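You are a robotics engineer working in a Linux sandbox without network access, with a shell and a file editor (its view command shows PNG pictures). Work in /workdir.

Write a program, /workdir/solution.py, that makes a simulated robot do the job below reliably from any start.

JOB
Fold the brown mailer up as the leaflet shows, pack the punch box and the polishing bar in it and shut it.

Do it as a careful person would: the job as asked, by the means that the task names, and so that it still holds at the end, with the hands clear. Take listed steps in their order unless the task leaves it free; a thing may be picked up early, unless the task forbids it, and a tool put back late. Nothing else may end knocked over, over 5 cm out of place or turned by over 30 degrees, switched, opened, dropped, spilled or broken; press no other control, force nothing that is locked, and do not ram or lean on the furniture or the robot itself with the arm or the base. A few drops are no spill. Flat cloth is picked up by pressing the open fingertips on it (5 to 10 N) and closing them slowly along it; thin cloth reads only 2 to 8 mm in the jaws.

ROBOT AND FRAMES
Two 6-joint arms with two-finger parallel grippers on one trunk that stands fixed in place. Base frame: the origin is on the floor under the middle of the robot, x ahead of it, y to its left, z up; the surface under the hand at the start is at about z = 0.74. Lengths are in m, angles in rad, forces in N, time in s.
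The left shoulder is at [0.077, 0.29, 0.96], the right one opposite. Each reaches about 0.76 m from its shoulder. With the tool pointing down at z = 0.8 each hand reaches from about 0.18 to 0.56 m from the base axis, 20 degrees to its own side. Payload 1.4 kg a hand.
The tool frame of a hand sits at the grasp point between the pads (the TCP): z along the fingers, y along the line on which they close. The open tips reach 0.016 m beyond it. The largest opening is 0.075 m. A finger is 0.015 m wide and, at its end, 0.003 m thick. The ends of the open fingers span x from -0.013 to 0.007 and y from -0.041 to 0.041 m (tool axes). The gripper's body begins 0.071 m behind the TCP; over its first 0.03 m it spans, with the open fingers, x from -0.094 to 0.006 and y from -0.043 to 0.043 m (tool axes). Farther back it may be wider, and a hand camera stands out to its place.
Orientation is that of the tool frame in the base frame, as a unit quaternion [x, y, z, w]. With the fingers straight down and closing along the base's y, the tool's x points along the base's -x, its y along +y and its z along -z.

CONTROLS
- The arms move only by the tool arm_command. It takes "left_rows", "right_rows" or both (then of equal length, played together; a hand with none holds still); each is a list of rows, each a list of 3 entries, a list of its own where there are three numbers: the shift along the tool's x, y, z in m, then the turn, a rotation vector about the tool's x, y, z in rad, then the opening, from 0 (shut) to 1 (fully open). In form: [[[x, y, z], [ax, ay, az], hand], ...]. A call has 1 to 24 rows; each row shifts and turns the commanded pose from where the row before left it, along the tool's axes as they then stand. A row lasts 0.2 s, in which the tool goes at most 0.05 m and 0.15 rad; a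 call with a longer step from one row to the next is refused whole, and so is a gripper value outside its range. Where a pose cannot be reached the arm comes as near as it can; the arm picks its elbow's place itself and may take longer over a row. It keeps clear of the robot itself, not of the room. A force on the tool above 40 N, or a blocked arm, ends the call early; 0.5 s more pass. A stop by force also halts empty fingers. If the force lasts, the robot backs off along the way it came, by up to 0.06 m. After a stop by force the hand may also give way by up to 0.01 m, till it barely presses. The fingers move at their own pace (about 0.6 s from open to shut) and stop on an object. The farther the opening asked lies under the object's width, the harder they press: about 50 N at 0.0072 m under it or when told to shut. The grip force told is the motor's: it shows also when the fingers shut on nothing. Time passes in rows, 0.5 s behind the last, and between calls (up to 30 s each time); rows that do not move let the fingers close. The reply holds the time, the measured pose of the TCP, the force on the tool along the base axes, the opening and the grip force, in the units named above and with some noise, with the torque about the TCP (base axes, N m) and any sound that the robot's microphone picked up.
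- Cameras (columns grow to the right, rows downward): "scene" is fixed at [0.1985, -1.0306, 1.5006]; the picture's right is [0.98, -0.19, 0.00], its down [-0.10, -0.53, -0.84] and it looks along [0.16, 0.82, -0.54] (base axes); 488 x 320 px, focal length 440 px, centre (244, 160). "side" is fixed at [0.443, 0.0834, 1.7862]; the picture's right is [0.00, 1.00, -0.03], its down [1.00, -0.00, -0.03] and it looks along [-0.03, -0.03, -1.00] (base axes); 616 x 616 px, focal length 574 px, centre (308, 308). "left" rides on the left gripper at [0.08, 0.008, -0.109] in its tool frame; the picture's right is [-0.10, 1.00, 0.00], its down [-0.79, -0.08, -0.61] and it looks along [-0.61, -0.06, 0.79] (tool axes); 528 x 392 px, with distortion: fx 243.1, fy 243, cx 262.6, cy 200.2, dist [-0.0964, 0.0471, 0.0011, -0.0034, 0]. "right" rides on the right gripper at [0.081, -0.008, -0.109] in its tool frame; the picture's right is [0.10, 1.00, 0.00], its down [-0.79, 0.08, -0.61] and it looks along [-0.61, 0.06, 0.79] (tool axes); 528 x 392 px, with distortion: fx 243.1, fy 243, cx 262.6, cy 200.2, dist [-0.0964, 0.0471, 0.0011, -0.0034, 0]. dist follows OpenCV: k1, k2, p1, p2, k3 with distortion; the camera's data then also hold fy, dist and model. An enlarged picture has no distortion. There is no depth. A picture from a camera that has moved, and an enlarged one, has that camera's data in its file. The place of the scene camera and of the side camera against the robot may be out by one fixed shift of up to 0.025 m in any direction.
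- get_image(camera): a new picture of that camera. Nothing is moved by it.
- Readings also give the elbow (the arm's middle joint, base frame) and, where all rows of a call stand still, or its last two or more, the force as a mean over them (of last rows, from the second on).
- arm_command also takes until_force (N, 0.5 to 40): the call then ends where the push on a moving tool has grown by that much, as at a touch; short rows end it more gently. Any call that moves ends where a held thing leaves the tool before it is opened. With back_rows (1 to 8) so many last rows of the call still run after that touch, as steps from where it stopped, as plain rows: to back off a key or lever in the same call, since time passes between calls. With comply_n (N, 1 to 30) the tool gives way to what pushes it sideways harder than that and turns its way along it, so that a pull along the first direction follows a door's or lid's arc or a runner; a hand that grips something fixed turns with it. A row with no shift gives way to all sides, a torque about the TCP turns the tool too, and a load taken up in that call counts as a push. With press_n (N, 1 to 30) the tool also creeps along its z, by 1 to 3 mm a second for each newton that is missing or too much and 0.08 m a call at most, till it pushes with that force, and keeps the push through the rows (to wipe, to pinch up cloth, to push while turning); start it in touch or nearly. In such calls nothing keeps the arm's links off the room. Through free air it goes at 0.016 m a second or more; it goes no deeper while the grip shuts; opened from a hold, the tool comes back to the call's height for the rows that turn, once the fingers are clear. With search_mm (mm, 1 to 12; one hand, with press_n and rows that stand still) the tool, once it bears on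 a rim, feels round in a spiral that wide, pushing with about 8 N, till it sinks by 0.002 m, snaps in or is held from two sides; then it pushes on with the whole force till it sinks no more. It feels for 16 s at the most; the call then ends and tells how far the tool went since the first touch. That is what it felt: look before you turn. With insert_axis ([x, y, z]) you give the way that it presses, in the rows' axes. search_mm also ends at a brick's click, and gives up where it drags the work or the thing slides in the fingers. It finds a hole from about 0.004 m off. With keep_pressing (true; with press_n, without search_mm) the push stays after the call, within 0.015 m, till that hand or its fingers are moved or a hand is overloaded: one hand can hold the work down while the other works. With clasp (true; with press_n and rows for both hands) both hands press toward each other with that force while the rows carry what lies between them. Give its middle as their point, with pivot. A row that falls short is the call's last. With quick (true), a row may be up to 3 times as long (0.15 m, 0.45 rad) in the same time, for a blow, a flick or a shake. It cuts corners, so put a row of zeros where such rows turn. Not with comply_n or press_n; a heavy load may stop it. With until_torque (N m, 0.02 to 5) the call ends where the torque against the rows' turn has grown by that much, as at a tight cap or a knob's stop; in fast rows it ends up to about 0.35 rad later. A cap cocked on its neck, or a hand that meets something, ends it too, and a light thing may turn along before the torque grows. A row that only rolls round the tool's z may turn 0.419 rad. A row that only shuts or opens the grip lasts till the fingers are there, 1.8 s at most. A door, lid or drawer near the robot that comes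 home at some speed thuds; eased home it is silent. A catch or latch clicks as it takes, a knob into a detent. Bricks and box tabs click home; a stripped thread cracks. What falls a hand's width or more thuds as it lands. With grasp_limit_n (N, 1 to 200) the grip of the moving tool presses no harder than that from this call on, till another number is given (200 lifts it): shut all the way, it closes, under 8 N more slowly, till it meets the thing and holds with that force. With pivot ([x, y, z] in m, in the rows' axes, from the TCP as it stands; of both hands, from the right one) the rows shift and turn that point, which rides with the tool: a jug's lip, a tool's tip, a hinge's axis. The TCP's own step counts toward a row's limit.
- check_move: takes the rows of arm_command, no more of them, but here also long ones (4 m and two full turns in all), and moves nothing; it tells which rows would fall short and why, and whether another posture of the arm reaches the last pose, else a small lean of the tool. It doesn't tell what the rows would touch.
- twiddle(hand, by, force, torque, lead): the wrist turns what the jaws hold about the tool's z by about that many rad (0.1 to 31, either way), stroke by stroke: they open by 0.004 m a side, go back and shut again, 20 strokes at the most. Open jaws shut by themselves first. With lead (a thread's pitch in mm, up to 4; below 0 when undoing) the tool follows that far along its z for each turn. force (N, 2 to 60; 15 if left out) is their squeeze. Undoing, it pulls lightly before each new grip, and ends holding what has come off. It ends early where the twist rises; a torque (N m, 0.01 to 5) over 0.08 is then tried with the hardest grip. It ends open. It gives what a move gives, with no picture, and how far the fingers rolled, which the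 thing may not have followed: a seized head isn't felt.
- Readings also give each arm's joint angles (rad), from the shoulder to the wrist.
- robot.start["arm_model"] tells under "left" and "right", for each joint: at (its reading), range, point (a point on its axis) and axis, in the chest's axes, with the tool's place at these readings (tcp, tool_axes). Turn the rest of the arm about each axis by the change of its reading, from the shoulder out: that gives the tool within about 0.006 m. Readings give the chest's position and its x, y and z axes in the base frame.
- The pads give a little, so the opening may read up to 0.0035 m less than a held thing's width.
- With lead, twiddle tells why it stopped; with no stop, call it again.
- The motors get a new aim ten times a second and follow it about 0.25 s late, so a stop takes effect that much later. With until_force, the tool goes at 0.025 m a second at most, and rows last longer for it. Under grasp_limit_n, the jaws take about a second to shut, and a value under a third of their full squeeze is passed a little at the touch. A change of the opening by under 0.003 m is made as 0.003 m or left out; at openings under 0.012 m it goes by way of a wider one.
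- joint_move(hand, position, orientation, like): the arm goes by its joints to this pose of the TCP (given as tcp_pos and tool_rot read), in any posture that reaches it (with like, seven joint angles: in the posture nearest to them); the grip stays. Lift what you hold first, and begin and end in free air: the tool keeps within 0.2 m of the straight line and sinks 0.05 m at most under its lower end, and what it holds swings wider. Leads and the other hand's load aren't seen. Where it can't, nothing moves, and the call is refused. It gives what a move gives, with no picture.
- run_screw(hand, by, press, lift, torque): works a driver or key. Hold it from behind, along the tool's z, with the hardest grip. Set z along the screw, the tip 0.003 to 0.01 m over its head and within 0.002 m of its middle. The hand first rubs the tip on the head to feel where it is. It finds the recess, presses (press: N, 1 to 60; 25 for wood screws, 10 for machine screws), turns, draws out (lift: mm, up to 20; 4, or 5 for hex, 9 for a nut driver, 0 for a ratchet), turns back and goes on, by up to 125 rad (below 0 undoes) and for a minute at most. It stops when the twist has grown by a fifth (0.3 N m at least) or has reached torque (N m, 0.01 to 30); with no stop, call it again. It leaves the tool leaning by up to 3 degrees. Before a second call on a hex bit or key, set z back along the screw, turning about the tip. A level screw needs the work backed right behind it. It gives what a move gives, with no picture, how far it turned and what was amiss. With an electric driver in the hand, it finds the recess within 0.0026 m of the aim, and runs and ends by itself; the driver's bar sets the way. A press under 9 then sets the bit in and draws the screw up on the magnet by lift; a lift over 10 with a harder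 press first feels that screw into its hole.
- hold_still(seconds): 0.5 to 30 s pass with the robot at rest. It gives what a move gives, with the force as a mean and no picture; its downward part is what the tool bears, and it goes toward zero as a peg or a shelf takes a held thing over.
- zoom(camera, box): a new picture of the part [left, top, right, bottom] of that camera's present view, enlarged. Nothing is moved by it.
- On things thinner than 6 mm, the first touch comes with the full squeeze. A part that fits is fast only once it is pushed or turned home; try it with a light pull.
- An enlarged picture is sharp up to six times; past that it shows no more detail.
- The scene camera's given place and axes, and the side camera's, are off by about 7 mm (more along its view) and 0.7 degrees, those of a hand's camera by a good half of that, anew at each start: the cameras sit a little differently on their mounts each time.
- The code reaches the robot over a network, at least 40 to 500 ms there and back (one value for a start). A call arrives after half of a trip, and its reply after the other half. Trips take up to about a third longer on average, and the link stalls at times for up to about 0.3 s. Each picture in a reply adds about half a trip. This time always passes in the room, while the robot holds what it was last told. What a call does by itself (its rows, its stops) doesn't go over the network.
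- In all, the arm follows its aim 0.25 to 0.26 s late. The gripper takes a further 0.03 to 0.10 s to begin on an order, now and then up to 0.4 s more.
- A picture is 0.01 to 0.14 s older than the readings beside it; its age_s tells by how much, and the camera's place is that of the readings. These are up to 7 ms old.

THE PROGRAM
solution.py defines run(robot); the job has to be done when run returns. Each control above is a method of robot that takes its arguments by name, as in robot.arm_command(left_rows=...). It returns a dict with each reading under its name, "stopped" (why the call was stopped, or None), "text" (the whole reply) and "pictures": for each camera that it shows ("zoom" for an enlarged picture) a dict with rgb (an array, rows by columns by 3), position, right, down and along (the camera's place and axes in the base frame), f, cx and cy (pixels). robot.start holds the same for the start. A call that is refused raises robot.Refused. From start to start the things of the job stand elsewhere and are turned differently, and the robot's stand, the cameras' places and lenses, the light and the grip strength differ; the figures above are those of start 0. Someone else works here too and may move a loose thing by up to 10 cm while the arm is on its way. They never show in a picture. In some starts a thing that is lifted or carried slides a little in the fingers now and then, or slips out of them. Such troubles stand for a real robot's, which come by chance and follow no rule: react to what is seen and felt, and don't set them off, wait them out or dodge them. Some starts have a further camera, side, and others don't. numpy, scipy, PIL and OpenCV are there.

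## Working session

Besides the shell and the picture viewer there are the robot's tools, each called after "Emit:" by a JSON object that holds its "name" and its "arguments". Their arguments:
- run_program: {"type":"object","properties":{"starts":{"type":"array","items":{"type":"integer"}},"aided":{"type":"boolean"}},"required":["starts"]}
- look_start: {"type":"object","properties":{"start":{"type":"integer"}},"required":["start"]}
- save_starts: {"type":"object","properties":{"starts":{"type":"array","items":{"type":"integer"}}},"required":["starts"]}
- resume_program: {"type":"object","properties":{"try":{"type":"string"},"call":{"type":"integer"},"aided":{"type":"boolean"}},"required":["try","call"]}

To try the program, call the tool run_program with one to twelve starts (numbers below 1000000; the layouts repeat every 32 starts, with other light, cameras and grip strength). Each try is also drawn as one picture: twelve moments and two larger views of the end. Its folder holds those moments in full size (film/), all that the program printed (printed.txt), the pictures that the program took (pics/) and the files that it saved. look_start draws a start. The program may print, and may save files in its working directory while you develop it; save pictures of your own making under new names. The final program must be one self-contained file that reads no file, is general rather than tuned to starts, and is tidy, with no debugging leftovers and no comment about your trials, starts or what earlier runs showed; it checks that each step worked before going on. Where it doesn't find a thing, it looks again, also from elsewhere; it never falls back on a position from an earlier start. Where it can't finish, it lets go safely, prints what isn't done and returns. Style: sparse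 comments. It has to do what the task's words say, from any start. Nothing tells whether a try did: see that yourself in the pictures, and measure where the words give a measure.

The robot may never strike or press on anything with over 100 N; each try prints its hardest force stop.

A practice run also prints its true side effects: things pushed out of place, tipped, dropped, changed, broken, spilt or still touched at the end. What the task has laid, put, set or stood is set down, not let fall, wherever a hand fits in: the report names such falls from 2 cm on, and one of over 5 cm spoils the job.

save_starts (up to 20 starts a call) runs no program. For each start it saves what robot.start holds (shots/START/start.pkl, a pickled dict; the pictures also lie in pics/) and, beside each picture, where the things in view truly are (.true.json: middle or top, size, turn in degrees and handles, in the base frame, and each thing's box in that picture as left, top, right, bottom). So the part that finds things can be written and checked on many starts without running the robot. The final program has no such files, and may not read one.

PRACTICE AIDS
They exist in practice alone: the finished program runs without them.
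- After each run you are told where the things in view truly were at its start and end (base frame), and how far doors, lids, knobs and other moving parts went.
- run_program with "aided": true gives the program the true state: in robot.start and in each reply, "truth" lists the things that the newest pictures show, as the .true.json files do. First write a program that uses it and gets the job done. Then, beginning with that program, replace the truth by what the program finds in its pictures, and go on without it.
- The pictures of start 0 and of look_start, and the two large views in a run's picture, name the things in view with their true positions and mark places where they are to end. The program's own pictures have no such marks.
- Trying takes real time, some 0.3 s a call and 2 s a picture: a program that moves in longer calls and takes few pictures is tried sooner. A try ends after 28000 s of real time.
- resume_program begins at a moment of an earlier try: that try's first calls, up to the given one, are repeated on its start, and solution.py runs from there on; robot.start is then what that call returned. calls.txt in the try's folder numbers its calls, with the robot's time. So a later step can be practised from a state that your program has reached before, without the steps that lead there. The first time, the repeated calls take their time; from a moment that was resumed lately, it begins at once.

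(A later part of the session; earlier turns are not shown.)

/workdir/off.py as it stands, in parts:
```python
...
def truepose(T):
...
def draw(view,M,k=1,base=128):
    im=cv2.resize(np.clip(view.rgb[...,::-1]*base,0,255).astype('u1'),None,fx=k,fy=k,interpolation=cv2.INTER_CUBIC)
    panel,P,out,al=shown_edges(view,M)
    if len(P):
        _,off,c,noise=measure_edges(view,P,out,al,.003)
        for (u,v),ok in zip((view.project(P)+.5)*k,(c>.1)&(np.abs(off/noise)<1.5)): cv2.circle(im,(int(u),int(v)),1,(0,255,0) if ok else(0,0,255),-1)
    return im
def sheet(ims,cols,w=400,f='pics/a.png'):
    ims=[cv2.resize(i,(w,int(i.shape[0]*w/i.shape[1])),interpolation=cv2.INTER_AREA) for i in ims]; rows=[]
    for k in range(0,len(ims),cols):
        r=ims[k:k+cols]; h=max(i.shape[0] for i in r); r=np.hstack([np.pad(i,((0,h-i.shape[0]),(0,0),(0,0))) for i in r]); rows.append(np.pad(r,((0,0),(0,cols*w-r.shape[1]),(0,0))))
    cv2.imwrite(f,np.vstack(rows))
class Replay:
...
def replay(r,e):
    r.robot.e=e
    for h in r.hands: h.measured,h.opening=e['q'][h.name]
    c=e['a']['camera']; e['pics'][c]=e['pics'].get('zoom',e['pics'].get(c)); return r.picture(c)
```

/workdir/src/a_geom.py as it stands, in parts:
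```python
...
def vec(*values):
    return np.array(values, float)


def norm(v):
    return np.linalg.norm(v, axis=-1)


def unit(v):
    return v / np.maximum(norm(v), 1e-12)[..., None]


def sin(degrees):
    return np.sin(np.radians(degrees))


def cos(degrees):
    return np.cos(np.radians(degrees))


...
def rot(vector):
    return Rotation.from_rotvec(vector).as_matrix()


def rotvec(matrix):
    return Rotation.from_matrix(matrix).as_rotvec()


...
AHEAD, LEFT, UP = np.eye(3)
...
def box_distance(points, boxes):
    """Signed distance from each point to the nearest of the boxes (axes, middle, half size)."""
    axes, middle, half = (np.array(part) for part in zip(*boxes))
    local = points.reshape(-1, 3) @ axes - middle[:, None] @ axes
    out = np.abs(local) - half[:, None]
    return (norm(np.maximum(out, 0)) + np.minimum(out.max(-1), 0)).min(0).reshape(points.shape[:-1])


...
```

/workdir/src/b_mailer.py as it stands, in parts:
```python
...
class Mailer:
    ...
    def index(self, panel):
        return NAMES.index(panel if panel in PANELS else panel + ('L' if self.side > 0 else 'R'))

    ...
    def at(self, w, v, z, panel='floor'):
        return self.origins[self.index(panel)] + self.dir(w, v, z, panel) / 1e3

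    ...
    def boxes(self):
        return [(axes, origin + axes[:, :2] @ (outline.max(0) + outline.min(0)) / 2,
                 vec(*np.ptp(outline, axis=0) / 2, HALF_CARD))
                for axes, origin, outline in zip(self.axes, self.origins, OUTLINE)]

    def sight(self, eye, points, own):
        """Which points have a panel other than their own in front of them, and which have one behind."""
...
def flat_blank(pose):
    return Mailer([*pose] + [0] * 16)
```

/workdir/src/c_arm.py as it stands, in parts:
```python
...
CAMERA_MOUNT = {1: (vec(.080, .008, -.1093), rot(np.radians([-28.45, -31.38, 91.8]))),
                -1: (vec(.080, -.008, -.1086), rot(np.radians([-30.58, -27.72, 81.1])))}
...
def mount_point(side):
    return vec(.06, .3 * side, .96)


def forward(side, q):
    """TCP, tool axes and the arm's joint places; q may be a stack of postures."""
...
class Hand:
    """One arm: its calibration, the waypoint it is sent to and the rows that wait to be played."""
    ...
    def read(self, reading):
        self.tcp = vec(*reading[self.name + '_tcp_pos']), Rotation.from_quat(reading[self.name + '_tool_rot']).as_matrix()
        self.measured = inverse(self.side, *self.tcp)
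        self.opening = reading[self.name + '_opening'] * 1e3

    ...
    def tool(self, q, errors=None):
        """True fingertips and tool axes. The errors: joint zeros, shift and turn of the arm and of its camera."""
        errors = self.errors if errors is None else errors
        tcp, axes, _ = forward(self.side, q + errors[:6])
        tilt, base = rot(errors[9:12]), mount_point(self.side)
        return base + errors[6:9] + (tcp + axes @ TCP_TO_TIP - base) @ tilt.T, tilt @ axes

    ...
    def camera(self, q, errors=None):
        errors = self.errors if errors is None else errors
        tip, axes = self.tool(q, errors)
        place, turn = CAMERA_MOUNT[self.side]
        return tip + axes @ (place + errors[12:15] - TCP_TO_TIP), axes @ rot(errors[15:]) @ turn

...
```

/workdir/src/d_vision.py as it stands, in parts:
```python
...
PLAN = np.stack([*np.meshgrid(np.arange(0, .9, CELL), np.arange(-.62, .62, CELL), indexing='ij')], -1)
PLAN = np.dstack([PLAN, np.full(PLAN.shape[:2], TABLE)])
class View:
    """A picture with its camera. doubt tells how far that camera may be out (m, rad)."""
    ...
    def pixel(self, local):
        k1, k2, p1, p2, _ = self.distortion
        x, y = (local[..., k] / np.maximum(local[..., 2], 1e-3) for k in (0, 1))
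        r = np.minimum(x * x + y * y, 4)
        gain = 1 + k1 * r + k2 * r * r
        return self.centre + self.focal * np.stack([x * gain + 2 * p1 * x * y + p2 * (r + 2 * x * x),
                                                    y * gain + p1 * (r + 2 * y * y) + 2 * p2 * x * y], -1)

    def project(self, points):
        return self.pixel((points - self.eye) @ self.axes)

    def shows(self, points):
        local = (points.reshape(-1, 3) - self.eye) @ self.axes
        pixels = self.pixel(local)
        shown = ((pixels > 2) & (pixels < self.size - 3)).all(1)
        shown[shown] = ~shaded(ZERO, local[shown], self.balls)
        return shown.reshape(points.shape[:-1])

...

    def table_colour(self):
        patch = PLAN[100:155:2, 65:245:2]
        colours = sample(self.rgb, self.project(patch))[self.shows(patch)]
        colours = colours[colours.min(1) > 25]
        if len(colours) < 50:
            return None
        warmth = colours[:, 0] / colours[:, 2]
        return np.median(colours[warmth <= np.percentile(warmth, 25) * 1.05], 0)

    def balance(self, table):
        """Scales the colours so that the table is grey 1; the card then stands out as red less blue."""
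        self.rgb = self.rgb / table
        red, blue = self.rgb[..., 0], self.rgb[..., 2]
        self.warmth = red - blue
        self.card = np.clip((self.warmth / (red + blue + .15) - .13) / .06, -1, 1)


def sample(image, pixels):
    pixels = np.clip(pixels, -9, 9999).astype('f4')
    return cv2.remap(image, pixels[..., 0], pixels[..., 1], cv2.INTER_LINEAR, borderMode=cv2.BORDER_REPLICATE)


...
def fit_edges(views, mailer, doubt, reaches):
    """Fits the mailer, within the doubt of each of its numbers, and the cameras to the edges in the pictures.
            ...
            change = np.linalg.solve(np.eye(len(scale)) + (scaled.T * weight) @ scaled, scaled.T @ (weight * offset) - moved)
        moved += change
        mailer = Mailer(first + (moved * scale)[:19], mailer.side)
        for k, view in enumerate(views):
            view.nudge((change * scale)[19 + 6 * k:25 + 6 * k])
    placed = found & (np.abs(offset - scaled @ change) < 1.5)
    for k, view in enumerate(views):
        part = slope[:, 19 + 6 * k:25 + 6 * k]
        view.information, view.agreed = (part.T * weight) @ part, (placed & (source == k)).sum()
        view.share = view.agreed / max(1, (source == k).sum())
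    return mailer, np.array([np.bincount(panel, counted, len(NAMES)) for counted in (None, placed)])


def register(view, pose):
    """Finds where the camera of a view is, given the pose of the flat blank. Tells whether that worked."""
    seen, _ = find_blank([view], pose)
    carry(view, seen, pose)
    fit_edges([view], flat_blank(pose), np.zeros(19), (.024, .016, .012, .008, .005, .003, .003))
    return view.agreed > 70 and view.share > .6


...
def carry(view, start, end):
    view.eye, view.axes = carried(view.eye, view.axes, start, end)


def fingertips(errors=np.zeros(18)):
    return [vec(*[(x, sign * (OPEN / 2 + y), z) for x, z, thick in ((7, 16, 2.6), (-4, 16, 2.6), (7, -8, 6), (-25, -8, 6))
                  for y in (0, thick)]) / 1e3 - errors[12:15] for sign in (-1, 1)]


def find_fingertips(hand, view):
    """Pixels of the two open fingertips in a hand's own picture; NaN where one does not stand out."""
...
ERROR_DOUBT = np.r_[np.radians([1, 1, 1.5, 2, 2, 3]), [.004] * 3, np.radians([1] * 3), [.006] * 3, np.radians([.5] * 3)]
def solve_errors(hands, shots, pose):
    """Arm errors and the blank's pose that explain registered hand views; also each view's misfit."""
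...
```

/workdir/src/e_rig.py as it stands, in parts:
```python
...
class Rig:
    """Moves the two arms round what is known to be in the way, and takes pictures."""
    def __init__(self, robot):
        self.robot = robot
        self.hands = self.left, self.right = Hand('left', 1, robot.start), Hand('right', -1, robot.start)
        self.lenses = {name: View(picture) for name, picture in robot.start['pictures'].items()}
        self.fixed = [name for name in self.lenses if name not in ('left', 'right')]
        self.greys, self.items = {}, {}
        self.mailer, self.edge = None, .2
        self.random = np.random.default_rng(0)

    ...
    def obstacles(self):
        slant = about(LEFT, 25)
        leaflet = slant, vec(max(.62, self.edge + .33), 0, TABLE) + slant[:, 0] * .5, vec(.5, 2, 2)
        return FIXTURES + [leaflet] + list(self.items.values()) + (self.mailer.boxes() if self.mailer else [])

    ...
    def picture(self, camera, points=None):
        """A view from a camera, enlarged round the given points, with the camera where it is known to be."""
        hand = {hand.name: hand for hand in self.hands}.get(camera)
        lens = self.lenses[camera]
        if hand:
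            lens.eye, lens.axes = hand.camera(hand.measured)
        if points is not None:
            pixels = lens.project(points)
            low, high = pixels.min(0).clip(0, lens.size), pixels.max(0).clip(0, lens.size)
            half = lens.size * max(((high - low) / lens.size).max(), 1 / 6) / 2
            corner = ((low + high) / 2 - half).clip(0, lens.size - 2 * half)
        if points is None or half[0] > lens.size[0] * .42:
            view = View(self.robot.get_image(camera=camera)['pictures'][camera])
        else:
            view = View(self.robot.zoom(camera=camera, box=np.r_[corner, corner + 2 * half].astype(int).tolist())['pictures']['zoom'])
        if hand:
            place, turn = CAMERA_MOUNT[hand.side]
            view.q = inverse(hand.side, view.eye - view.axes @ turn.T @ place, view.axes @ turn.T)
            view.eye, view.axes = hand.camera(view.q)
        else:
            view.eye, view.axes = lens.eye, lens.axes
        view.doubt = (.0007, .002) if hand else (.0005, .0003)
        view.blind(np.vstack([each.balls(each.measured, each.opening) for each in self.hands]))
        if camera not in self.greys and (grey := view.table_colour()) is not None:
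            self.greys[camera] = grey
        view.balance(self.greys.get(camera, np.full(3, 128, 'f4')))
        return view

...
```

View /workdir/pics/a.png

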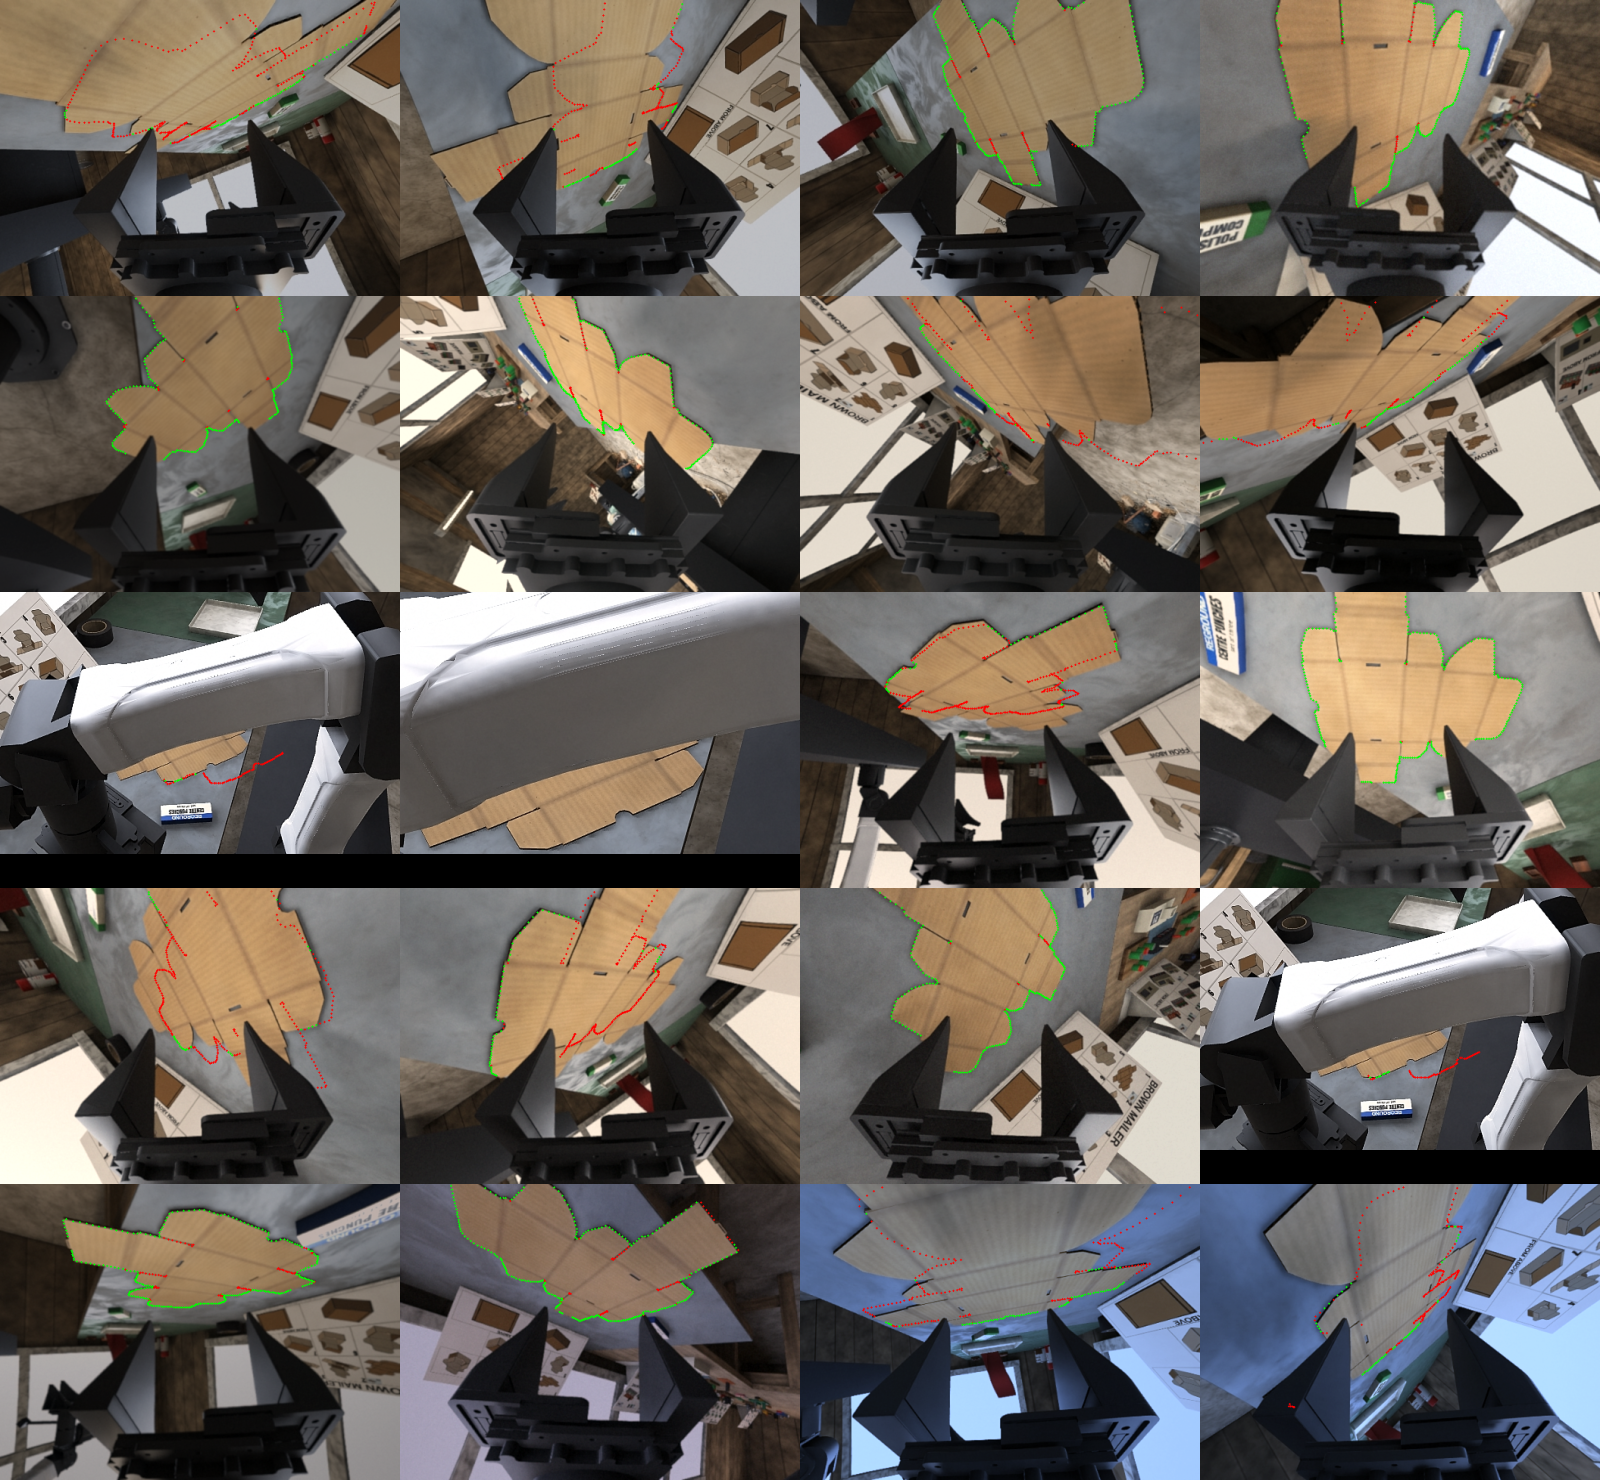

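```bash
cd /workdir; python3 - <<'E'
p='src/d_vision.py'; s=open(p).read()
s=s[:s.index("    def table_colour")]+'''    def table_colour(self, points):
        """The colour at those of the table's points that are least brown, or None if too few are in view."""
        colours = sample(self.rgb, self.project(points[None]))[0][self.shows(points)]
        colours = colours[colours.min(1) > 25]
        if len(colours) < 40:
            return None
        warmth = colours[:, 0] / colours[:, 2]
        return np.median(colours[warmth <= np.percentile(warmth, 30) * 1.05], 0)

'''+s[s.index("    def balance"):]
open(p,'w').write(s)
p='src/e_rig.py'; s=open(p).read()
s=s.replace("""        if camera not in self.greys and (grey := view.table_colour()) is not None:
""","""        bare = PLAN[::3, ::3].reshape(-1, 3)
        bare = bare[(np.abs(bare[:, 1]) < .36) & (bare[:, 0] > (self.edge or .4) + .02) & (bare[:, 0] < .63)]
        if self.mailer:
            bare = bare[(box_distance(bare, self.mailer.boxes()) > .025) & ~self.mailer.sight(view.eye, bare, -1)[0]]
        if (grey := view.table_colour(bare)) is not None:
""").replace("self.mailer, self.edge = None, .2","self.mailer = self.edge = None").replace("max(.62, self.edge + .33)","max(.62, (self.edge or 0) + .33)")
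open(p,'w').write(s)
E
cat > t.py <<'E'
exec(open('off.py').read())
out={}; ims=[]
for n in (1,3,6,12,20,23):
    L=pickle.load(open(f'runs/062_start{n}/log.pkl','rb')); r=Rig(Replay(L)); tp=truepose([t for e in L['log'] for t in e['truth']]); r.mailer=flat_blank(tp); g=[]
    for rep in range(2):
      shots=[]; o=[]; views=[]
      for e in L['log']:
        c=e['a']['camera']; v=replay(r,e)
        if c in r.fixed:
            v.doubt=(.02,.015); 
            if register(v,tp): views.append(v)
        else:
            h=getattr(r,c); v.doubt=(.025,.08); v.tips=find_fingertips(h,v); el=np.degrees(np.arcsin(unit(v.eye-r.mailer.at(0,50,0))[2]))
            if rep: fit_edges([v],r.mailer,np.zeros(19),(.016,.012,.008,.005,.003,.003)); ok=v.share>.6
            else: ok=register(v,tp)
            if not ok: o.append(f'{c[0]} el{el:.0f} {v.share:.2f}')
            if ok: shots.append((h,v.q,v)); views.append(v); v.age=e['pics'][c]['age_s']
            if rep and c=='left': g.append(r.greys.get(c))
      err,pose,mis=solve_errors(r.hands,shots,tp); print(n,o,mis.max().round(1))
      for h,e in zip(r.hands,err): h.errors=e
      if not rep: r.mailer=flat_blank(pose); tp0=tp; tp=pose
    for _,_,v in shots: carry(v,tp,tp0)
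    for v in views[:2]: pass
    if n in(1,20): print(np.array(g[:8]).round().astype(int).tolist())
    for _,_,v in shots: v.rgb=v.warmth=v.card=None
    out[n]=(tp0,[(h.side,q,vars(v)) for h,q,v in shots])
pickle.dump(out,open('cal.pkl','wb'))
E
python3 t.py
cat > t2.py <<'E'
exec(open('off.py').read())
D=pickle.load(open('cal.pkl','rb'))
def hand(side):
    h=Hand.__new__(Hand); h.side=side; h.errors=np.zeros(18); return h
def feats(side,q):
    tcp,R,(S,E,J,W,n)=forward(side,q); C=W+R@vec(.01,0,.05); rad=lambda P,O:np.cross(P-O,-UP)@n
    t2=rad(C,S)*2+rad((E+J)/2,S)*1.5+rad((S+E)/2,S)*1.5; t3=rad(C,E)*2+rad((E+J)/2,E)*1.5; t4=rad(C,J)
    p=q[1]+q[2]+q[3]; out=unit(vec(*(S-mount_point(side))[:2],0)); x=out*np.cos(p)-UP*np.sin(p)
    t5=np.cross(C-W,-UP)@(-side*x); t6=np.cross(R[:,0]*.03,-UP)@(-side*R[:,2])
    return vec(0,t2,t3,t4*10,t5*10,t6*30)
floor=np.diag(np.r_[[.0004]*3,np.radians([.12]*3)]**2)
def fit(side,S,mode,use=None):
    h=hand(side); Wh=[np.linalg.inv(np.linalg.cholesky(np.linalg.inv(v['information']+np.eye(6))+floor)) for q,v in S]; F=[feats(side,q) for q,v in S]
    tips=np.nanmedian([v['tips'] for q,v in S],0); lens=View.__new__(View); lens.__dict__=S[0][1]; place,turn=CAMERA_MOUNT[side]
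    def dq(x,k):
        q=S[k][0]; f=F[k]; d=np.zeros(6)
        if 'sag' in mode: d+=x[18:24]*f*.01
        if 'lash' in mode: d+=x[24:30]*np.tanh(f*15)*.004
        if 'gain' in mode: d+=x[30:36]*(q-vec(.3,.5,1.5,1,1.57,0))*.006
        return d
    def raw(x,k):
        e,R=h.camera(S[k][0]+dq(x,k),x[:18]*ERROR_DOUBT); return np.r_[e-S[k][1]['eye'],rotvec(R@S[k][1]['axes'].T)]
    use=range(len(S)) if use is None else use
    def f(x):
        E=x[:18]*ERROR_DOUBT; local=(np.array(fingertips(E))[:,0]-place)@rot(E[15:])@turn
        return np.concatenate([Wh[k]@raw(x,k) for k in use]+[(lens.pixel(local)-tips).ravel()/.4,x])
    x=least_squares(f,np.zeros(36),loss='soft_l1',f_scale=2,xtol=1e-4,ftol=1e-5).x
    def tip(k):
        r=raw(x,k); q,v=S[k]; return (r[:3]+np.cross(r[3:],h.tool(q)[0]-v['eye']))*1e3
    return x,np.array([tip(k) for k in range(len(S))]),np.degrees([raw(x,k)[3:] for k in range(len(S))])
for mode in('','sag','sag lash','sag gain'):
    T=[];X=[];Rr=[]
    for n,(tp,sh) in D.items():
        for side in(1,-1):
            S=[(q,v) for s,q,v in sh if s==side]; x,t,r=fit(side,S,mode); X.append(x)
            if mode=='':
                for k in np.where(norm(t)>3)[0]: print(n,side,k,t[k],r[k],S[k][0],S[k][1]['age'])
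            for fold in range(3):
                te=[k for k in range(len(S)) if k%3==fold]; _,t,r=fit(side,S,mode,[k for k in range(len(S)) if k%3!=fold]); T+=list(t[te]); Rr+=list(r[te])
    T=norm(np.array(T)); print(repr(mode),'cv tip med',np.median(T).round(2),'p90',np.percentile(T,90).round(2),'rot',np.median(norm(np.array(Rr))).round(2)); X=np.array(X)
    if mode: print('  mean',X[:,18:].mean(0),'\n  sd  ',X[:,18:].std(0))
    if mode=='sag': E=X[:,:18]*ERROR_DOUBT; k=np.r_[[57.3]*6,[1e3]*3,[57.3]*3,[1e3]*3,[57.3]*3]; print(E.mean(0)*k,'\n',E.std(0)*k)
E
time python3 t2.py
```

```text
1 ['l el22 0.22', 'l el41 0.23'] 1.4
1 [] 1.5
[[166, 168, 162], [126, 128, 125], [154, 157, 151], [144, 146, 142], [137, 145, 149], [139, 146, 149], [135, 141, 142], [120, 123, 122]]
3 ['r el21 0.27', 'r el19 0.35'] 14.1
3 [] 14.5
6 ['l el24 0.18', 'l el42 0.14', 'l el28 0.24'] 1.5
6 [] 1.6
12 ['r el21 0.37'] 1.3
12 [] 1.5
20 ['l el24 0.33', 'l el26 0.24', 'l el49 0.11', 'l el51 0.09', 'l el37 0.18', 'l el35 0.19', 'l el38 0.21', 'l el49 0.21'] 1.6
20 [] 1.6
[[123, 132, 141], [136, 145, 156], [129, 137, 146], [129, 137, 146], [170, 182, 192], [126, 134, 143], [142, 152, 162], [126, 135, 145]]
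23 [] 1.7
23 [] 1.7
3 -1 6 [-4.51 -1.74 -6.84] [-0.87  2.32 -0.19] [0.33 1.22 0.55 1.19 0.85 0.28] 0.034
3 -1 7 [ 6.79  9.54 14.38] [ 2.38 -1.64 -0.2 ] [0.98 0.81 1.07 0.99 2.01 0.56] 0.054
'' cv tip med 1.35 p90 2.27 rot 0.2
'sag' cv tip med 1.28 p90 2.25 rot 0.22
  mean [0.   0.39 0.39 0.61 0.74 0.17 0.   0.   0.   0.   0.   0.   0.   0.   0.   0.   0.   0.  ] 
  sd   [0.   0.22 0.26 0.4  0.41 0.17 0.   0.   0.   0.   0.   0.   0.   0.   0.   0.   0.   0.  ]
[ 0.05 -0.03  0.26 -0.42  0.41 -2.05 -0.36 -1.04  1.45  0.05 -0.63 -0.06  1.1  -0.3   2.38  0.02  0.16  0.02] 
 [0.18 0.53 0.38 2.47 1.27 1.68 9.25 2.49 1.46 0.39 0.29 0.18 3.53 1.46 4.2  0.19 0.19 0.23]
'sag lash' cv tip med 1.25 p90 2.27 rot 0.22
  mean [0.   0.4  0.35 0.5  0.22 0.06 0.   0.01 0.03 0.17 0.48 0.15 0.   0.   0.   0.   0.   0.  ] 
  sd   [0.   0.23 0.19 0.32 0.32 0.23 0.   0.12 0.03 0.37 0.19 0.2  0.   0.   0.   0.   0.   0.  ]
'sag gain' cv tip med 1.28 p90 2.42 rot 0.23
  mean [ 0.    0.2   0.25  0.75  0.76  0.09 -0.    0.    0.   -0.   -0.    0.   -0.27 -0.22 -0.43 -0.16 -0.15 -0.05] 
  sd   [0.   0.18 0.29 0.4  0.37 0.22 0.   0.   0.   0.   0.   0.   0.32 0.51 0.36 0.18 0.26 0.15]
real	1m8.840s
user	1m8.947s
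sys	0m0.044s
```

```bash
cd /workdir; cat > t.py <<'E'
exec(open('off.py').read())
n=3; L=pickle.load(open(f'runs/062_start{n}/log.pkl','rb')); r=Rig(Replay(L)); tp=truepose([t for e in L['log'] for t in e['truth']]); r.mailer=flat_blank(tp); ims=[]
for i,e in enumerate(L['log']):
    if e['a']['camera']!='right': continue
    v=replay(r,e); v.doubt=(.025,.08); register(v,tp); print(i,np.degrees(v.q-e['q']['right'][0]),v.q,r.right.tool(v.q)[0],round(v.share,2))
    if abs(v.q[1]-1.22)<.02 or abs(v.q[4]-2.01)<.02: ims.append(draw(v,r.mailer))
sheet(ims,2,528)
E
python3 t.py
```

```text
16 [-0.05 -0.28  0.53 -0.4   0.04  0.06] [ 0.26  0.79  1.17  1.    0.86 -1.38] [ 0.51 -0.09  0.87] 0.84
17 [ 0.   -0.59  1.15 -0.61  0.03  0.08] [ 0.64  1.06  0.61  1.27  1.36 -1.7 ] [0.51 0.03 0.87] 0.94
18 [-0.02 -0.15  0.49 -0.38  0.08 -0.05] [ 0.21  0.62  1.85  0.23  0.7  -1.83] [ 0.5  -0.09  0.82] 0.8
19 [ 0.1  -0.2   0.44 -0.33  0.12 -0.  ] [ 0.61  0.41  2.33 -0.5   1.32 -0.89] [ 0.43 -0.03  0.81] 0.27
20 [ 0.09 -0.18  0.24  0.05  0.14  0.12] [ 1.    0.59  1.95 -0.13  2.11 -0.18] [0.4  0.05 0.82] 0.81
21 [-0.01 -0.26  0.45 -0.25  0.05  0.05] [ 0.56  0.71  1.31  0.7   1.28 -0.38] [0.47 0.   0.86] 0.87
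22 [-0.01 -0.44  0.33 -0.52  0.14 -0.03] [0.33 1.22 0.55 1.19 0.85 0.28] [ 0.51 -0.01  0.85] 0.87
23 [ 0.13 -0.34  0.48 -0.33  0.12  0.11] [0.98 0.81 1.07 0.99 2.01 0.56] [0.38 0.08 0.88] 0.86
24 [-0.07 -0.14  0.24 -0.03  0.01 -0.07] [0.23 0.47 1.92 0.25 0.81 0.58] [ 0.43 -0.07  0.88] 0.81
25 [ 0.04 -0.12  0.23 -0.14  0.06 -0.  ] [ 0.51  0.18  2.47 -0.4   1.27  1.35] [ 0.37 -0.02  0.87] 0.84
26 [ 0.15 -0.11  0.24 -0.17  0.12 -0.  ] [ 0.94  0.56  2.06 -0.28  2.12  1.13] [0.4  0.07 0.81] 0.35
27 [-0.01 -0.25  0.32 -0.16  0.07  0.06] [0.78 0.49 1.57 0.61 1.74 1.96] [0.42 0.07 0.91] 0.89
```

View /workdir/pics/a.png

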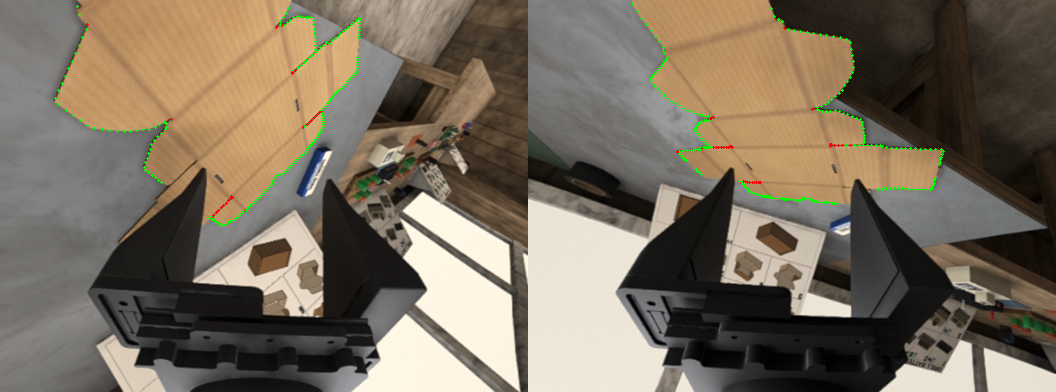

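```bash
cd /workdir; cat > t.py <<'E'
exec(open('off.py').read())
for side,c in((1,'left'),(-1,'right')):
    X=[];Y=[]
    for n in (1,3,6,12,20,23):
        L=pickle.load(open(f'runs/062_start{n}/log.pkl','rb'))
        for e in L['log']:
            if e['a']['camera']!=c: continue
            v=View(e['pics'][c]); p,R,_=forward(side,e['q'][c][0]); pl,tu=CAMERA_MOUNT[side]
            d=v.eye-p-R@pl; w=rotvec(v.axes@(R@tu).T); X.append(np.r_[d@R*1e3,np.degrees(w@R)]); Y.append(np.r_[d*1e3,np.degrees(w)])
    print(c,'tool',np.mean(X,0),np.std(X,0),'base',np.mean(Y,0),np.std(Y,0))
    X=[]
    for f in glob.glob('shots/*/start.pkl'):
        d=pickle.load(open(f,'rb')); v=View(d['pictures'][c]); R=Rotation.from_quat(d[c+'_tool_rot']).as_matrix(); X.append(np.r_[(v.eye-d[c+'_tcp_pos'])@R*1e3,np.degrees(rotvec(R.T@v.axes))])
    print(np.mean(X,0),np.std(X,0))
E
python3 t.py; cat runs/062_start3/calls.txt | sed -n '38,52p' | tr '\n' ';'
```

```text
left tool [ 0.11  0.03 -0.15  0.02  0.01 -0.01] [0.56 0.44 0.33 0.07 0.07 0.08] base [-0.03  0.2   0.05 -0.03  0.01 -0.  ] [0.45 0.55 0.33 0.06 0.09 0.07]
[  80.12    7.83 -109.33  -28.43  -31.39   91.76] [0.54 0.46 0.29 0.08 0.06 0.07]
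right tool [-0.05  0.2   0.17  0.02  0.   -0.01] [0.68 0.53 0.96 0.07 0.09 0.08] base [-0.2   0.12 -0.28 -0.03 -0.02 -0.02] [0.65 0.9  0.61 0.07 0.1  0.06]
[  80.09   -7.92 -108.48  -30.56  -27.72   81.09] [0.53 0.49 0.48 0.07 0.08 0.07]
38 64.4 s get_image;39 67.0 s arm_command;40 67.4 s get_image;41 70.1 s arm_command;42 70.4 s get_image;43 73.5 s arm_command;44 73.8 s get_image;45 76.8 s arm_command;46 77.1 s get_image;47 80.3 s arm_command;48 80.7 s get_image;49 83.3 s arm_command;50 83.7 s get_image;51 86.3 s arm_command;52 86.6 s get_image;
```

```bash
cd /workdir; cat > t.py <<'E'
exec(open('off.py').read())
for side,c in((1,'left'),(-1,'right')):
    for n in (1,3,6,12,20,23):
        L=pickle.load(open(f'runs/062_start{n}/log.pkl','rb')); X=[];Y=[]
        for e in L['log']:
            if e['a']['camera']!=c: continue
            v=View(e['pics'][c]); p,R,_=forward(side,e['q'][c][0]); pl,tu=CAMERA_MOUNT[side]
            d=v.eye-p-R@pl; w=rotvec(v.axes@(R@tu).T); X.append(np.r_[d@R*1e3,np.degrees(w@R)]); Y.append(np.r_[d*1e3,np.degrees(w)])
        d=L['start']; v=View(d['pictures'][c]); R=Rotation.from_quat(d[c+'_tool_rot']).as_matrix()
        print(c,n,'tool',np.mean(X,0),np.std(X,0),'base',np.mean(Y,0)[:3],np.std(Y,0)[:3],'start',((v.eye-d[c+'_tcp_pos'])@R-pl)*1e3)
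E
python3 t.py
```

```text
left 1 tool [ 0.27  0.21 -0.24 -0.05  0.   -0.  ] [0.47 0.45 0.33 0.05 0.09 0.1 ] base [-0.2   0.69 -0.01] [0.31 0.14 0.27] start [-0.15  0.58  0.03]
left 3 tool [ 0.4  -0.03 -0.3   0.03  0.01  0.04] [0.38 0.35 0.29 0.05 0.07 0.05] base [-0.48  0.29 -0.01] [0.31 0.27 0.34] start [ 0.57  0.23 -0.05]
left 6 tool [ 0.15  0.1  -0.14  0.02  0.03 -0.03] [0.4  0.31 0.17 0.06 0.04 0.04] base [0.31 0.31 0.04] [0.22 0.25 0.18] start [-0.18  0.05  0.01]
left 12 tool [ 0.17  0.14 -0.18  0.03  0.02 -0.08] [0.34 0.4  0.35 0.06 0.08 0.05] base [-0.2   0.49 -0.07] [0.2  0.29 0.25] start [ 0.15  0.24 -0.21]
left 20 tool [-0.26 -0.26  0.12  0.06  0.    0.02] [0.8  0.55 0.24 0.11 0.07 0.11] base [-0.22 -0.73  0.28] [0.23 0.43 0.51] start [ 0.82 -1.   -0.24]
left 23 tool [-0.06  0.01 -0.17  0.02  0.01 -0.03] [0.58 0.4  0.41 0.05 0.05 0.07] base [0.6  0.14 0.07] [0.3  0.44 0.17] start [-0.42 -0.13 -0.19]
right 1 tool [-1.27  0.59  2.18  0.03 -0.03  0.01] [0.32 0.52 0.24 0.1  0.06 0.05] base [ 0.41  1.57 -1.46] [0.95 1.13 0.46] start [-1.09  0.78  2.07]
right 3 tool [ 0.25  0.33 -0.6   0.02 -0.06 -0.03] [0.49 0.66 0.29 0.07 0.16 0.13] base [-0.77 -0.42  0.05] [0.53 0.28 0.4 ] start [ 0.9   0.22 -0.14]
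right 6 tool [ 0.16  0.17 -0.01 -0.01  0.    0.01] [0.21 0.32 0.18 0.05 0.04 0.04] base [-0.08  0.23 -0.02] [0.16 0.33 0.21] start [ 0.2   0.35 -0.05]
right 12 tool [ 0.32  0.22 -0.28  0.03  0.04 -0.05] [0.34 0.53 0.34 0.08 0.07 0.04] base [-0.75 -0.03 -0.09] [0.19 0.25 0.27] start [ 0.58  0.44 -0.2 ]
right 20 tool [ 0.23 -0.22 -0.21  0.05  0.03  0.03] [0.6  0.31 0.3  0.06 0.09 0.05] base [-0.09 -0.7  -0.13] [0.26 0.24 0.21] start [-0.41 -0.71 -0.05]
right 23 tool [ 0.03  0.07 -0.06  0.03  0.02 -0.02] [0.3  0.36 0.25 0.03 0.06 0.08] base [ 0.09  0.08 -0.01] [0.33 0.35 0.2 ] start [-0.32  0.44 -0.13]
```

```bash
cd /workdir; cat > t.py <<'E'
exec(open('t2.py').read().split("for mode in")[0])
Q={}
for n in D:
    L=pickle.load(open(f'runs/062_start{n}/log.pkl','rb')); Q[n]=[e['q'][e['a']['camera']][0] for e in L['log'] if e['a']['camera'] in('left','right')]
    assert len(Q[n])==len(D[n][1])
f0=feats
for use_reading,sag in((0,0),(1,0),(1,1),(1,1.6),(1,2.4)):
    T=[];X=[];C=0
    for n,(tp,sh) in D.items():
        for side in(1,-1):
            S=[(q2 if use_reading else q,v) for (s,q,v),q2 in zip(sh,Q[n]) if s==side]; S=[(q+sag*.01*vec(0,.4,.4,.6,.75,.2)*feats(side,q),v) for q,v in S]
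            x,t,r=fit(side,S,'sag'); X.append(x[18:24]); ok=norm(t)<5; S=[s for s,o in zip(S,ok) if o]
            for fold in range(3):
                te=[k for k in range(len(S)) if k%3==fold]; _,t,r=fit(side,S,'',[k for k in range(len(S)) if k%3!=fold]); T+=list(t[te])
    print(use_reading,sag,np.median(norm(np.array(T))).round(2),np.percentile(norm(np.array(T)),90).round(2),np.std(T,0),np.mean(X,0))
E
time python3 t.py
```

```text
0 0 1.33 2.24 [0.85 1.03 0.7 ] [0.   0.39 0.39 0.61 0.74 0.17]
1 0 1.33 2.22 [0.9  1.01 0.7 ] [-0.    0.32  0.32  0.65  0.76  0.15]
1 1 1.21 2.09 [0.85 0.95 0.64] [-0.    0.02  0.1   0.16  0.4  -0.04]
1 1.6 1.18 2.1 [0.86 0.93 0.64] [ 0.   -0.16 -0.03 -0.13  0.19 -0.15]
1 2.4 1.25 2.12 [0.92 0.92 0.67] [-0.   -0.4  -0.21 -0.52 -0.09 -0.3 ]
real	1m23.665s
user	1m23.728s
sys	0m0.072s
```

```bash
cd /workdir; for r in 024 025 026 028 033 034 050 052 053 060; do echo "== $r"; sed -n '/^def main/,$p' runs/${r}_start15/solution.py | cut -c1-230 | head -9; done; for r in 025 026 028 033 034; do echo "== $r"; cut -c1-150 runs/${r}_start15/printed.txt; done
```

```text
== 024
def main(b):
    look(b,L); drag(b,(.44,-.02,0))
    B=look(b,L); lift_chain(b,B); look(b,L)
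== 025
def main(b):
    look(b,L); drag(b,(.44,-.02,0))
    B=look(b,L); nick(b,B); look(b,L)
== 026
def main(b):
    B=seen(b,L); raise_front(b,B); B=look(b,L); crease_front(b,B); look(b,L)
== 028
def main(b):
    B=seen(b,L); over_front(b,B,.44); B=look(b,L)
    raise_back(b,B); look(b,L)
== 033
def main(b):
    B=seen(b,L); raise_back(b,B); B=look(b,R_)
== 034
def main(b):
    B=seen(b,L).to((.437,.038,-27)); raise_back(b,B); B=look(b,R_)
== 050
def main(b):
    B=seen(b,L).to((.437,.038,-27)); raise_back(b,B); B=look(b,R_); ears(b,B); B=look(b,L); ears(b,B)
    for h in(R_,L):
        B=look(b,h); side(b,B); B=B.to(back=90); seat(b,B); lock(b,seen(b,h))
    look(b,L)
== 052
def main(b):
    b.n+=1; B=seen(b,R_).to((.437,0,-86),back=90,lid=0); seat(b,B); lock(b,B); drop_lid(b,B,L); b.n-=1
    for h in(L,):
        B=look(b,h); B=side(b,B); seat(b,B); lock(b,B)
== 053
def main(b):
    B=seen(b,L).to(back=89,lid=0); B=present(b,B); pack(b,B,'punch box',0); park(b,L); drop_lid(b,B,R_)
    B=look(b,R_); B=take_lid(b,B,L,0); B=present(b,B); pack(b,B,'polishing bar',17); park(b,R_); B=present(b,B,(.425,0,-83)); tuck(b,B); B=B.to(tuck=92); wing(b,B,1)
    b.run(L,back_off(b,L,.08,.45)); B=B.to(wing=172).to(h=L); wing(b,B,0); B=B.to(wing=92,tuck=92 if DRY else seen(b,L)['tuck']); close_lid(b,B); b.pic("side"); b.pic('scene')
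== 060
def main(b):
    B=seen(b,R_).to(back=89,lid=0); wing(b,B); B=tuck(b,B.to(wing=92))
    b.play(**{L:back_off(b,L,.08,.45),R_:b.line(R_,W(F=-7*UP))}); show(b,'swapped',R_); B=B.to(h=L); wing(b,B)
    b.run(R_,back_off(b,R_,.05,.45)+b.line(R_,b.nom[R_][0]+B.D(-.14,0,.03))); B=B.to(wing=92,lid=9) if DRY else look_(b,L); close_lid(b,B); b.pic("side"); b.pic('scene')
def look_(b,h): show(b,'alone'); return seen(b,h)
== 025
#2 look box 432,10,-82 
#4 drag box 430,-6,-42 |l [-74 5 3] e[0 -9 -2] F[-0.5 -1.2 -3.6] o0 |r [82 -9 4] e[-6 -6 -0] F[1 3.2 -6.7] o0
#7 drag box 446,-15,-7 |l [-66 65 4] e[0 2 -1] F[-2.2 -1.6 -3.5] o0 |r [50 -44 5] e[-7 -0 0] F[2.6 1.6 -6.5] o0
#10 drag box 446,-19,1 |l [-18 96 3] e[3 1 -1] F[-2.7 -0.5 -3.3] o0 |r [2 -63 4] e[-9 -1 -0] F[3.7 0.4 -7.1] o0
#13 look box 446,-19,1 
#15 edge box 446,-19,1 |l [0 250 -1] e[0 -3 -0] F[-0.1 -8.5 -2 ] o0 |r [-2 87 -1] e[-4 -0 -4] F[-0.2 3.8 -16.2] o0
#16 lift12 box 446,-19,1 lid=10 tuck=4 |l [0 247 27] e[0 -3 -2] F[0.1 -8.4 1.3] o0
#17 lift25 box 446,-19,1 lid=21 tuck=9 |l [1 237 57] e[1 -2 -3] F[-0.4 -8.1 0.4] o0
#18 lift36 box 446,-19,1 lid=31 |l [0 224 80] e[0 -2 -3] F[-0.3 -7.6 -1.3] o0
#19 lift48 box 446,-19,1 lid=45 |l [1 202 106] e[1 -4 -0] F[-0.1 -6.6 -4 ] o0
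#23 look box 446,-19,1 lid=16 tuck=1
== 026
#24 rock box 446,-15,2 tilt13 z24 lid=13 |l [0 146 3] e[-2 0 -1] F[0.5 -0.5 -7 ] o0
#25 in box 446,-15,2 tilt13 z24 |r [-33 -70 31] e[-2 2 -0] F[0.3 -0.4 0.8] o60
#26 shut box 446,-17,2 tilt8 z13 front=21 back=3 lid=6 |r [-32 -68 34] e[-1 2 2] F[-0.1 -0.5 -0.3] o2
#27 free box 446,-17,2 tilt9 z13 lid=13 |r [-32 -68 34] e[-1 2 2] F[-0.1 -0.5 -0.3] o2
#28 up box 447,-17,2 front=99 back=0 |r [-32 -42 24] e[0 3 -0] F[-0.1 -0.3 -5.2] o2
#30 rest box 448,-19,1 front=58 |r [-31 -60 22] e[1 0 1] F[-0.1 0.2 -2.4] o2
#33 look box 448,-19,1 front=54
#36 push94 box 448,-19,1 front=94 |r [-22 -44 40] e[-3 4 1] F[0.2 3.2 -0.5] o0 |l [-15 27 -0] e[-2 1 -4] F[-0.1 -3.5 -13.7] o0
#37 push130 box 448,-19,1 front=129 |r [-18 -22 31] e[1 2 0] F[0.1 3.7 -3.2] o0 |l [-15 27 -0] e[-2 1 -3] F[-0.1 -3.5 -13.8] o0
#38 push168 box 448,-19,1 front=141 fearL=-12 fearR=-12 |r [-18 -16 24] e[2 -11 12] F[1.2 8.5 -11.6] o0 |l [-15 27 -0] e[-2 1 -4] F[-0.1 -3.5 -13.7] o
#42 look box 447,-19,1 front=74 fearL=-1 fearR=-1
== 028
#35 shut box 447,-18,1 front=54 lid=13 |r [-25 -61 21] e[4 2 1] F[0.2 0.4 -1.2] o2
#36 slid box 434,-91,20 front=87 |r [-26 -50 25] e[2 8 0] F[-0.4 -2 -2.4] o2
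#37 over box 435,-92,21 front=136 |r [-27 -30 17] e[2 8 0] F[0.4 -1.9 -6.3] o2
#38 waited box 435,-92,21 fearL=-2 fearR=-2 |r [-27 -30 16] e[2 8 -0] F[0.4 -1.8 -6.2] o2
#39 rest box 436,-100,21 front=80 |r [-26 -51 25] e[1 2 1] F[0 -0.1 -2.5] o2
#40 carried box 437,38,-26 |r [-28 -50 24] e[1 -1 0] F[-0.2 0.3 -1.9] o2
#43 look box 437,38,-27 
#45 in box 437,38,-27 |l [25 210 26] e[-0 -1 -1] F[1.1 0 -0.3] o45
#46 shut box 437,39,-27 tuck=14 |l [25 208 30] e[-1 -3 3] F[0.7 0.1 -1.3] o2
#47 up45 box 435,36,-25 tilt1 z9 back=27 lid=35 tuck=-2 outerR=-6 topR=7 |l [29 150 129] e[-2 3 -6] F[-0.5 -1.2 1.3] o2 |r [140 1 2] e[-4 -2 -4] F[-0.
#48 up92 box 434,35,-25 back=79 lid=30 outerR=-4 topR=4 |l [26 24 162] e[-1 5 -2] F[-0.8 -2 0.7] o2 |r [140 2 2] e[-5 -2 -4] F[-0.1 0.2 -12.6] o0
#49 up120 box 434,35,-25 tilt1 z2 back=97 lid=28 topR=3 |l [24 -21 147] e[-0 34 18] F[-15.4 -5.3 20.2] o2 |r [140 2 1] e[-5 -2 -4] F[-0 0.2 -12.6] o0
#50 up134 box 434,35,-25 tilt1 z2 |l [24 -21 147] e[1 62 47] F[-27 -5.6 36.9] o2 |r [140 2 2] e[-5 -2 -4] F[-0.1 0.1 -12.5] o0
#51 waited box 434,35,-25 tilt1 z2 |l [24 -21 147] e[1 61 47] F[-26.8 -5.6 36.8] o2
#52 rest box 434,36,-25 tilt1 z2 back=49 lid=16 tuck=-0 outerR=-0 topR=1 |l [28 133 142] e[-1 73 -25] F[46.6 -11.2 -70.8] o2
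#55 look box 434,36,-25 
== 033
#45 in box 437,38,-27 front=80 lid=14 |l [11 211 29] e[1 -1 2] F[0.3 -0.1 -0.6] o45
#46 shut box 437,38,-27 tuck=15 |l [10 210 30] e[0 -2 3] F[0.9 0.1 -1 ] o2
#47 up box 434,35,-25 back=74 lid=29 tuck=-2 outerR=-2 topR=2 |l [11 38 162] e[-1 2 -3] F[-1.8 -2.1 1.4] o2 |r [132 5 3] e[-2 0 -3] F[-0 0.1 -10.5] o0
#48 up box 434,37,-26 tilt1 z2 back=111 outerR=-4 |l [11 -58 124] e[-1 6 2] F[-0.8 -2.7 -0.7] o2 |r [133 5 4] e[-2 0 -3] F[-0.1 -0 -10.5] o0
ERR STOP ['row 1 (row 1: the arm would meet the other arm; short by 0.01 m and 0.052 rad)']
== 034
#50 alone box 433,38,-27 front=80 back=114 lid=30 tuck=-7 topR=2 |l [12 -64 117] e[-1 -0 -5] F[-0.9 -1.2 -2.3] o2
#51 over box 434,38,-27 back=124 tuck=-11 |l [12 -80 100] e[-1 -2 -9] F[-1.1 -0.4 -2.9] o2
#52 over box 434,38,-27 back=133 lid=27 |l [11 -93 83] e[-2 -2 -10] F[-0.3 -0.3 -3 ] o2
#53 waited box 434,38,-27 |l [11 -93 83] e[-2 -3 -10] F[-0.3 -0.3 -3 ] o2
#54 rest box 431,36,-27 back=78 lid=19 tuck=-2 |l [13 47 164] e[-1 0 -2] F[-0.3 -0.3 0.4] o2
#55 turned box 432,3,-90 tilt1 z1 back=77 tuck=1 |l [13 51 166] e[-0 1 -0] F[-0.1 -0.2 0.1] o2
#58 look box 432,4,-89 
```

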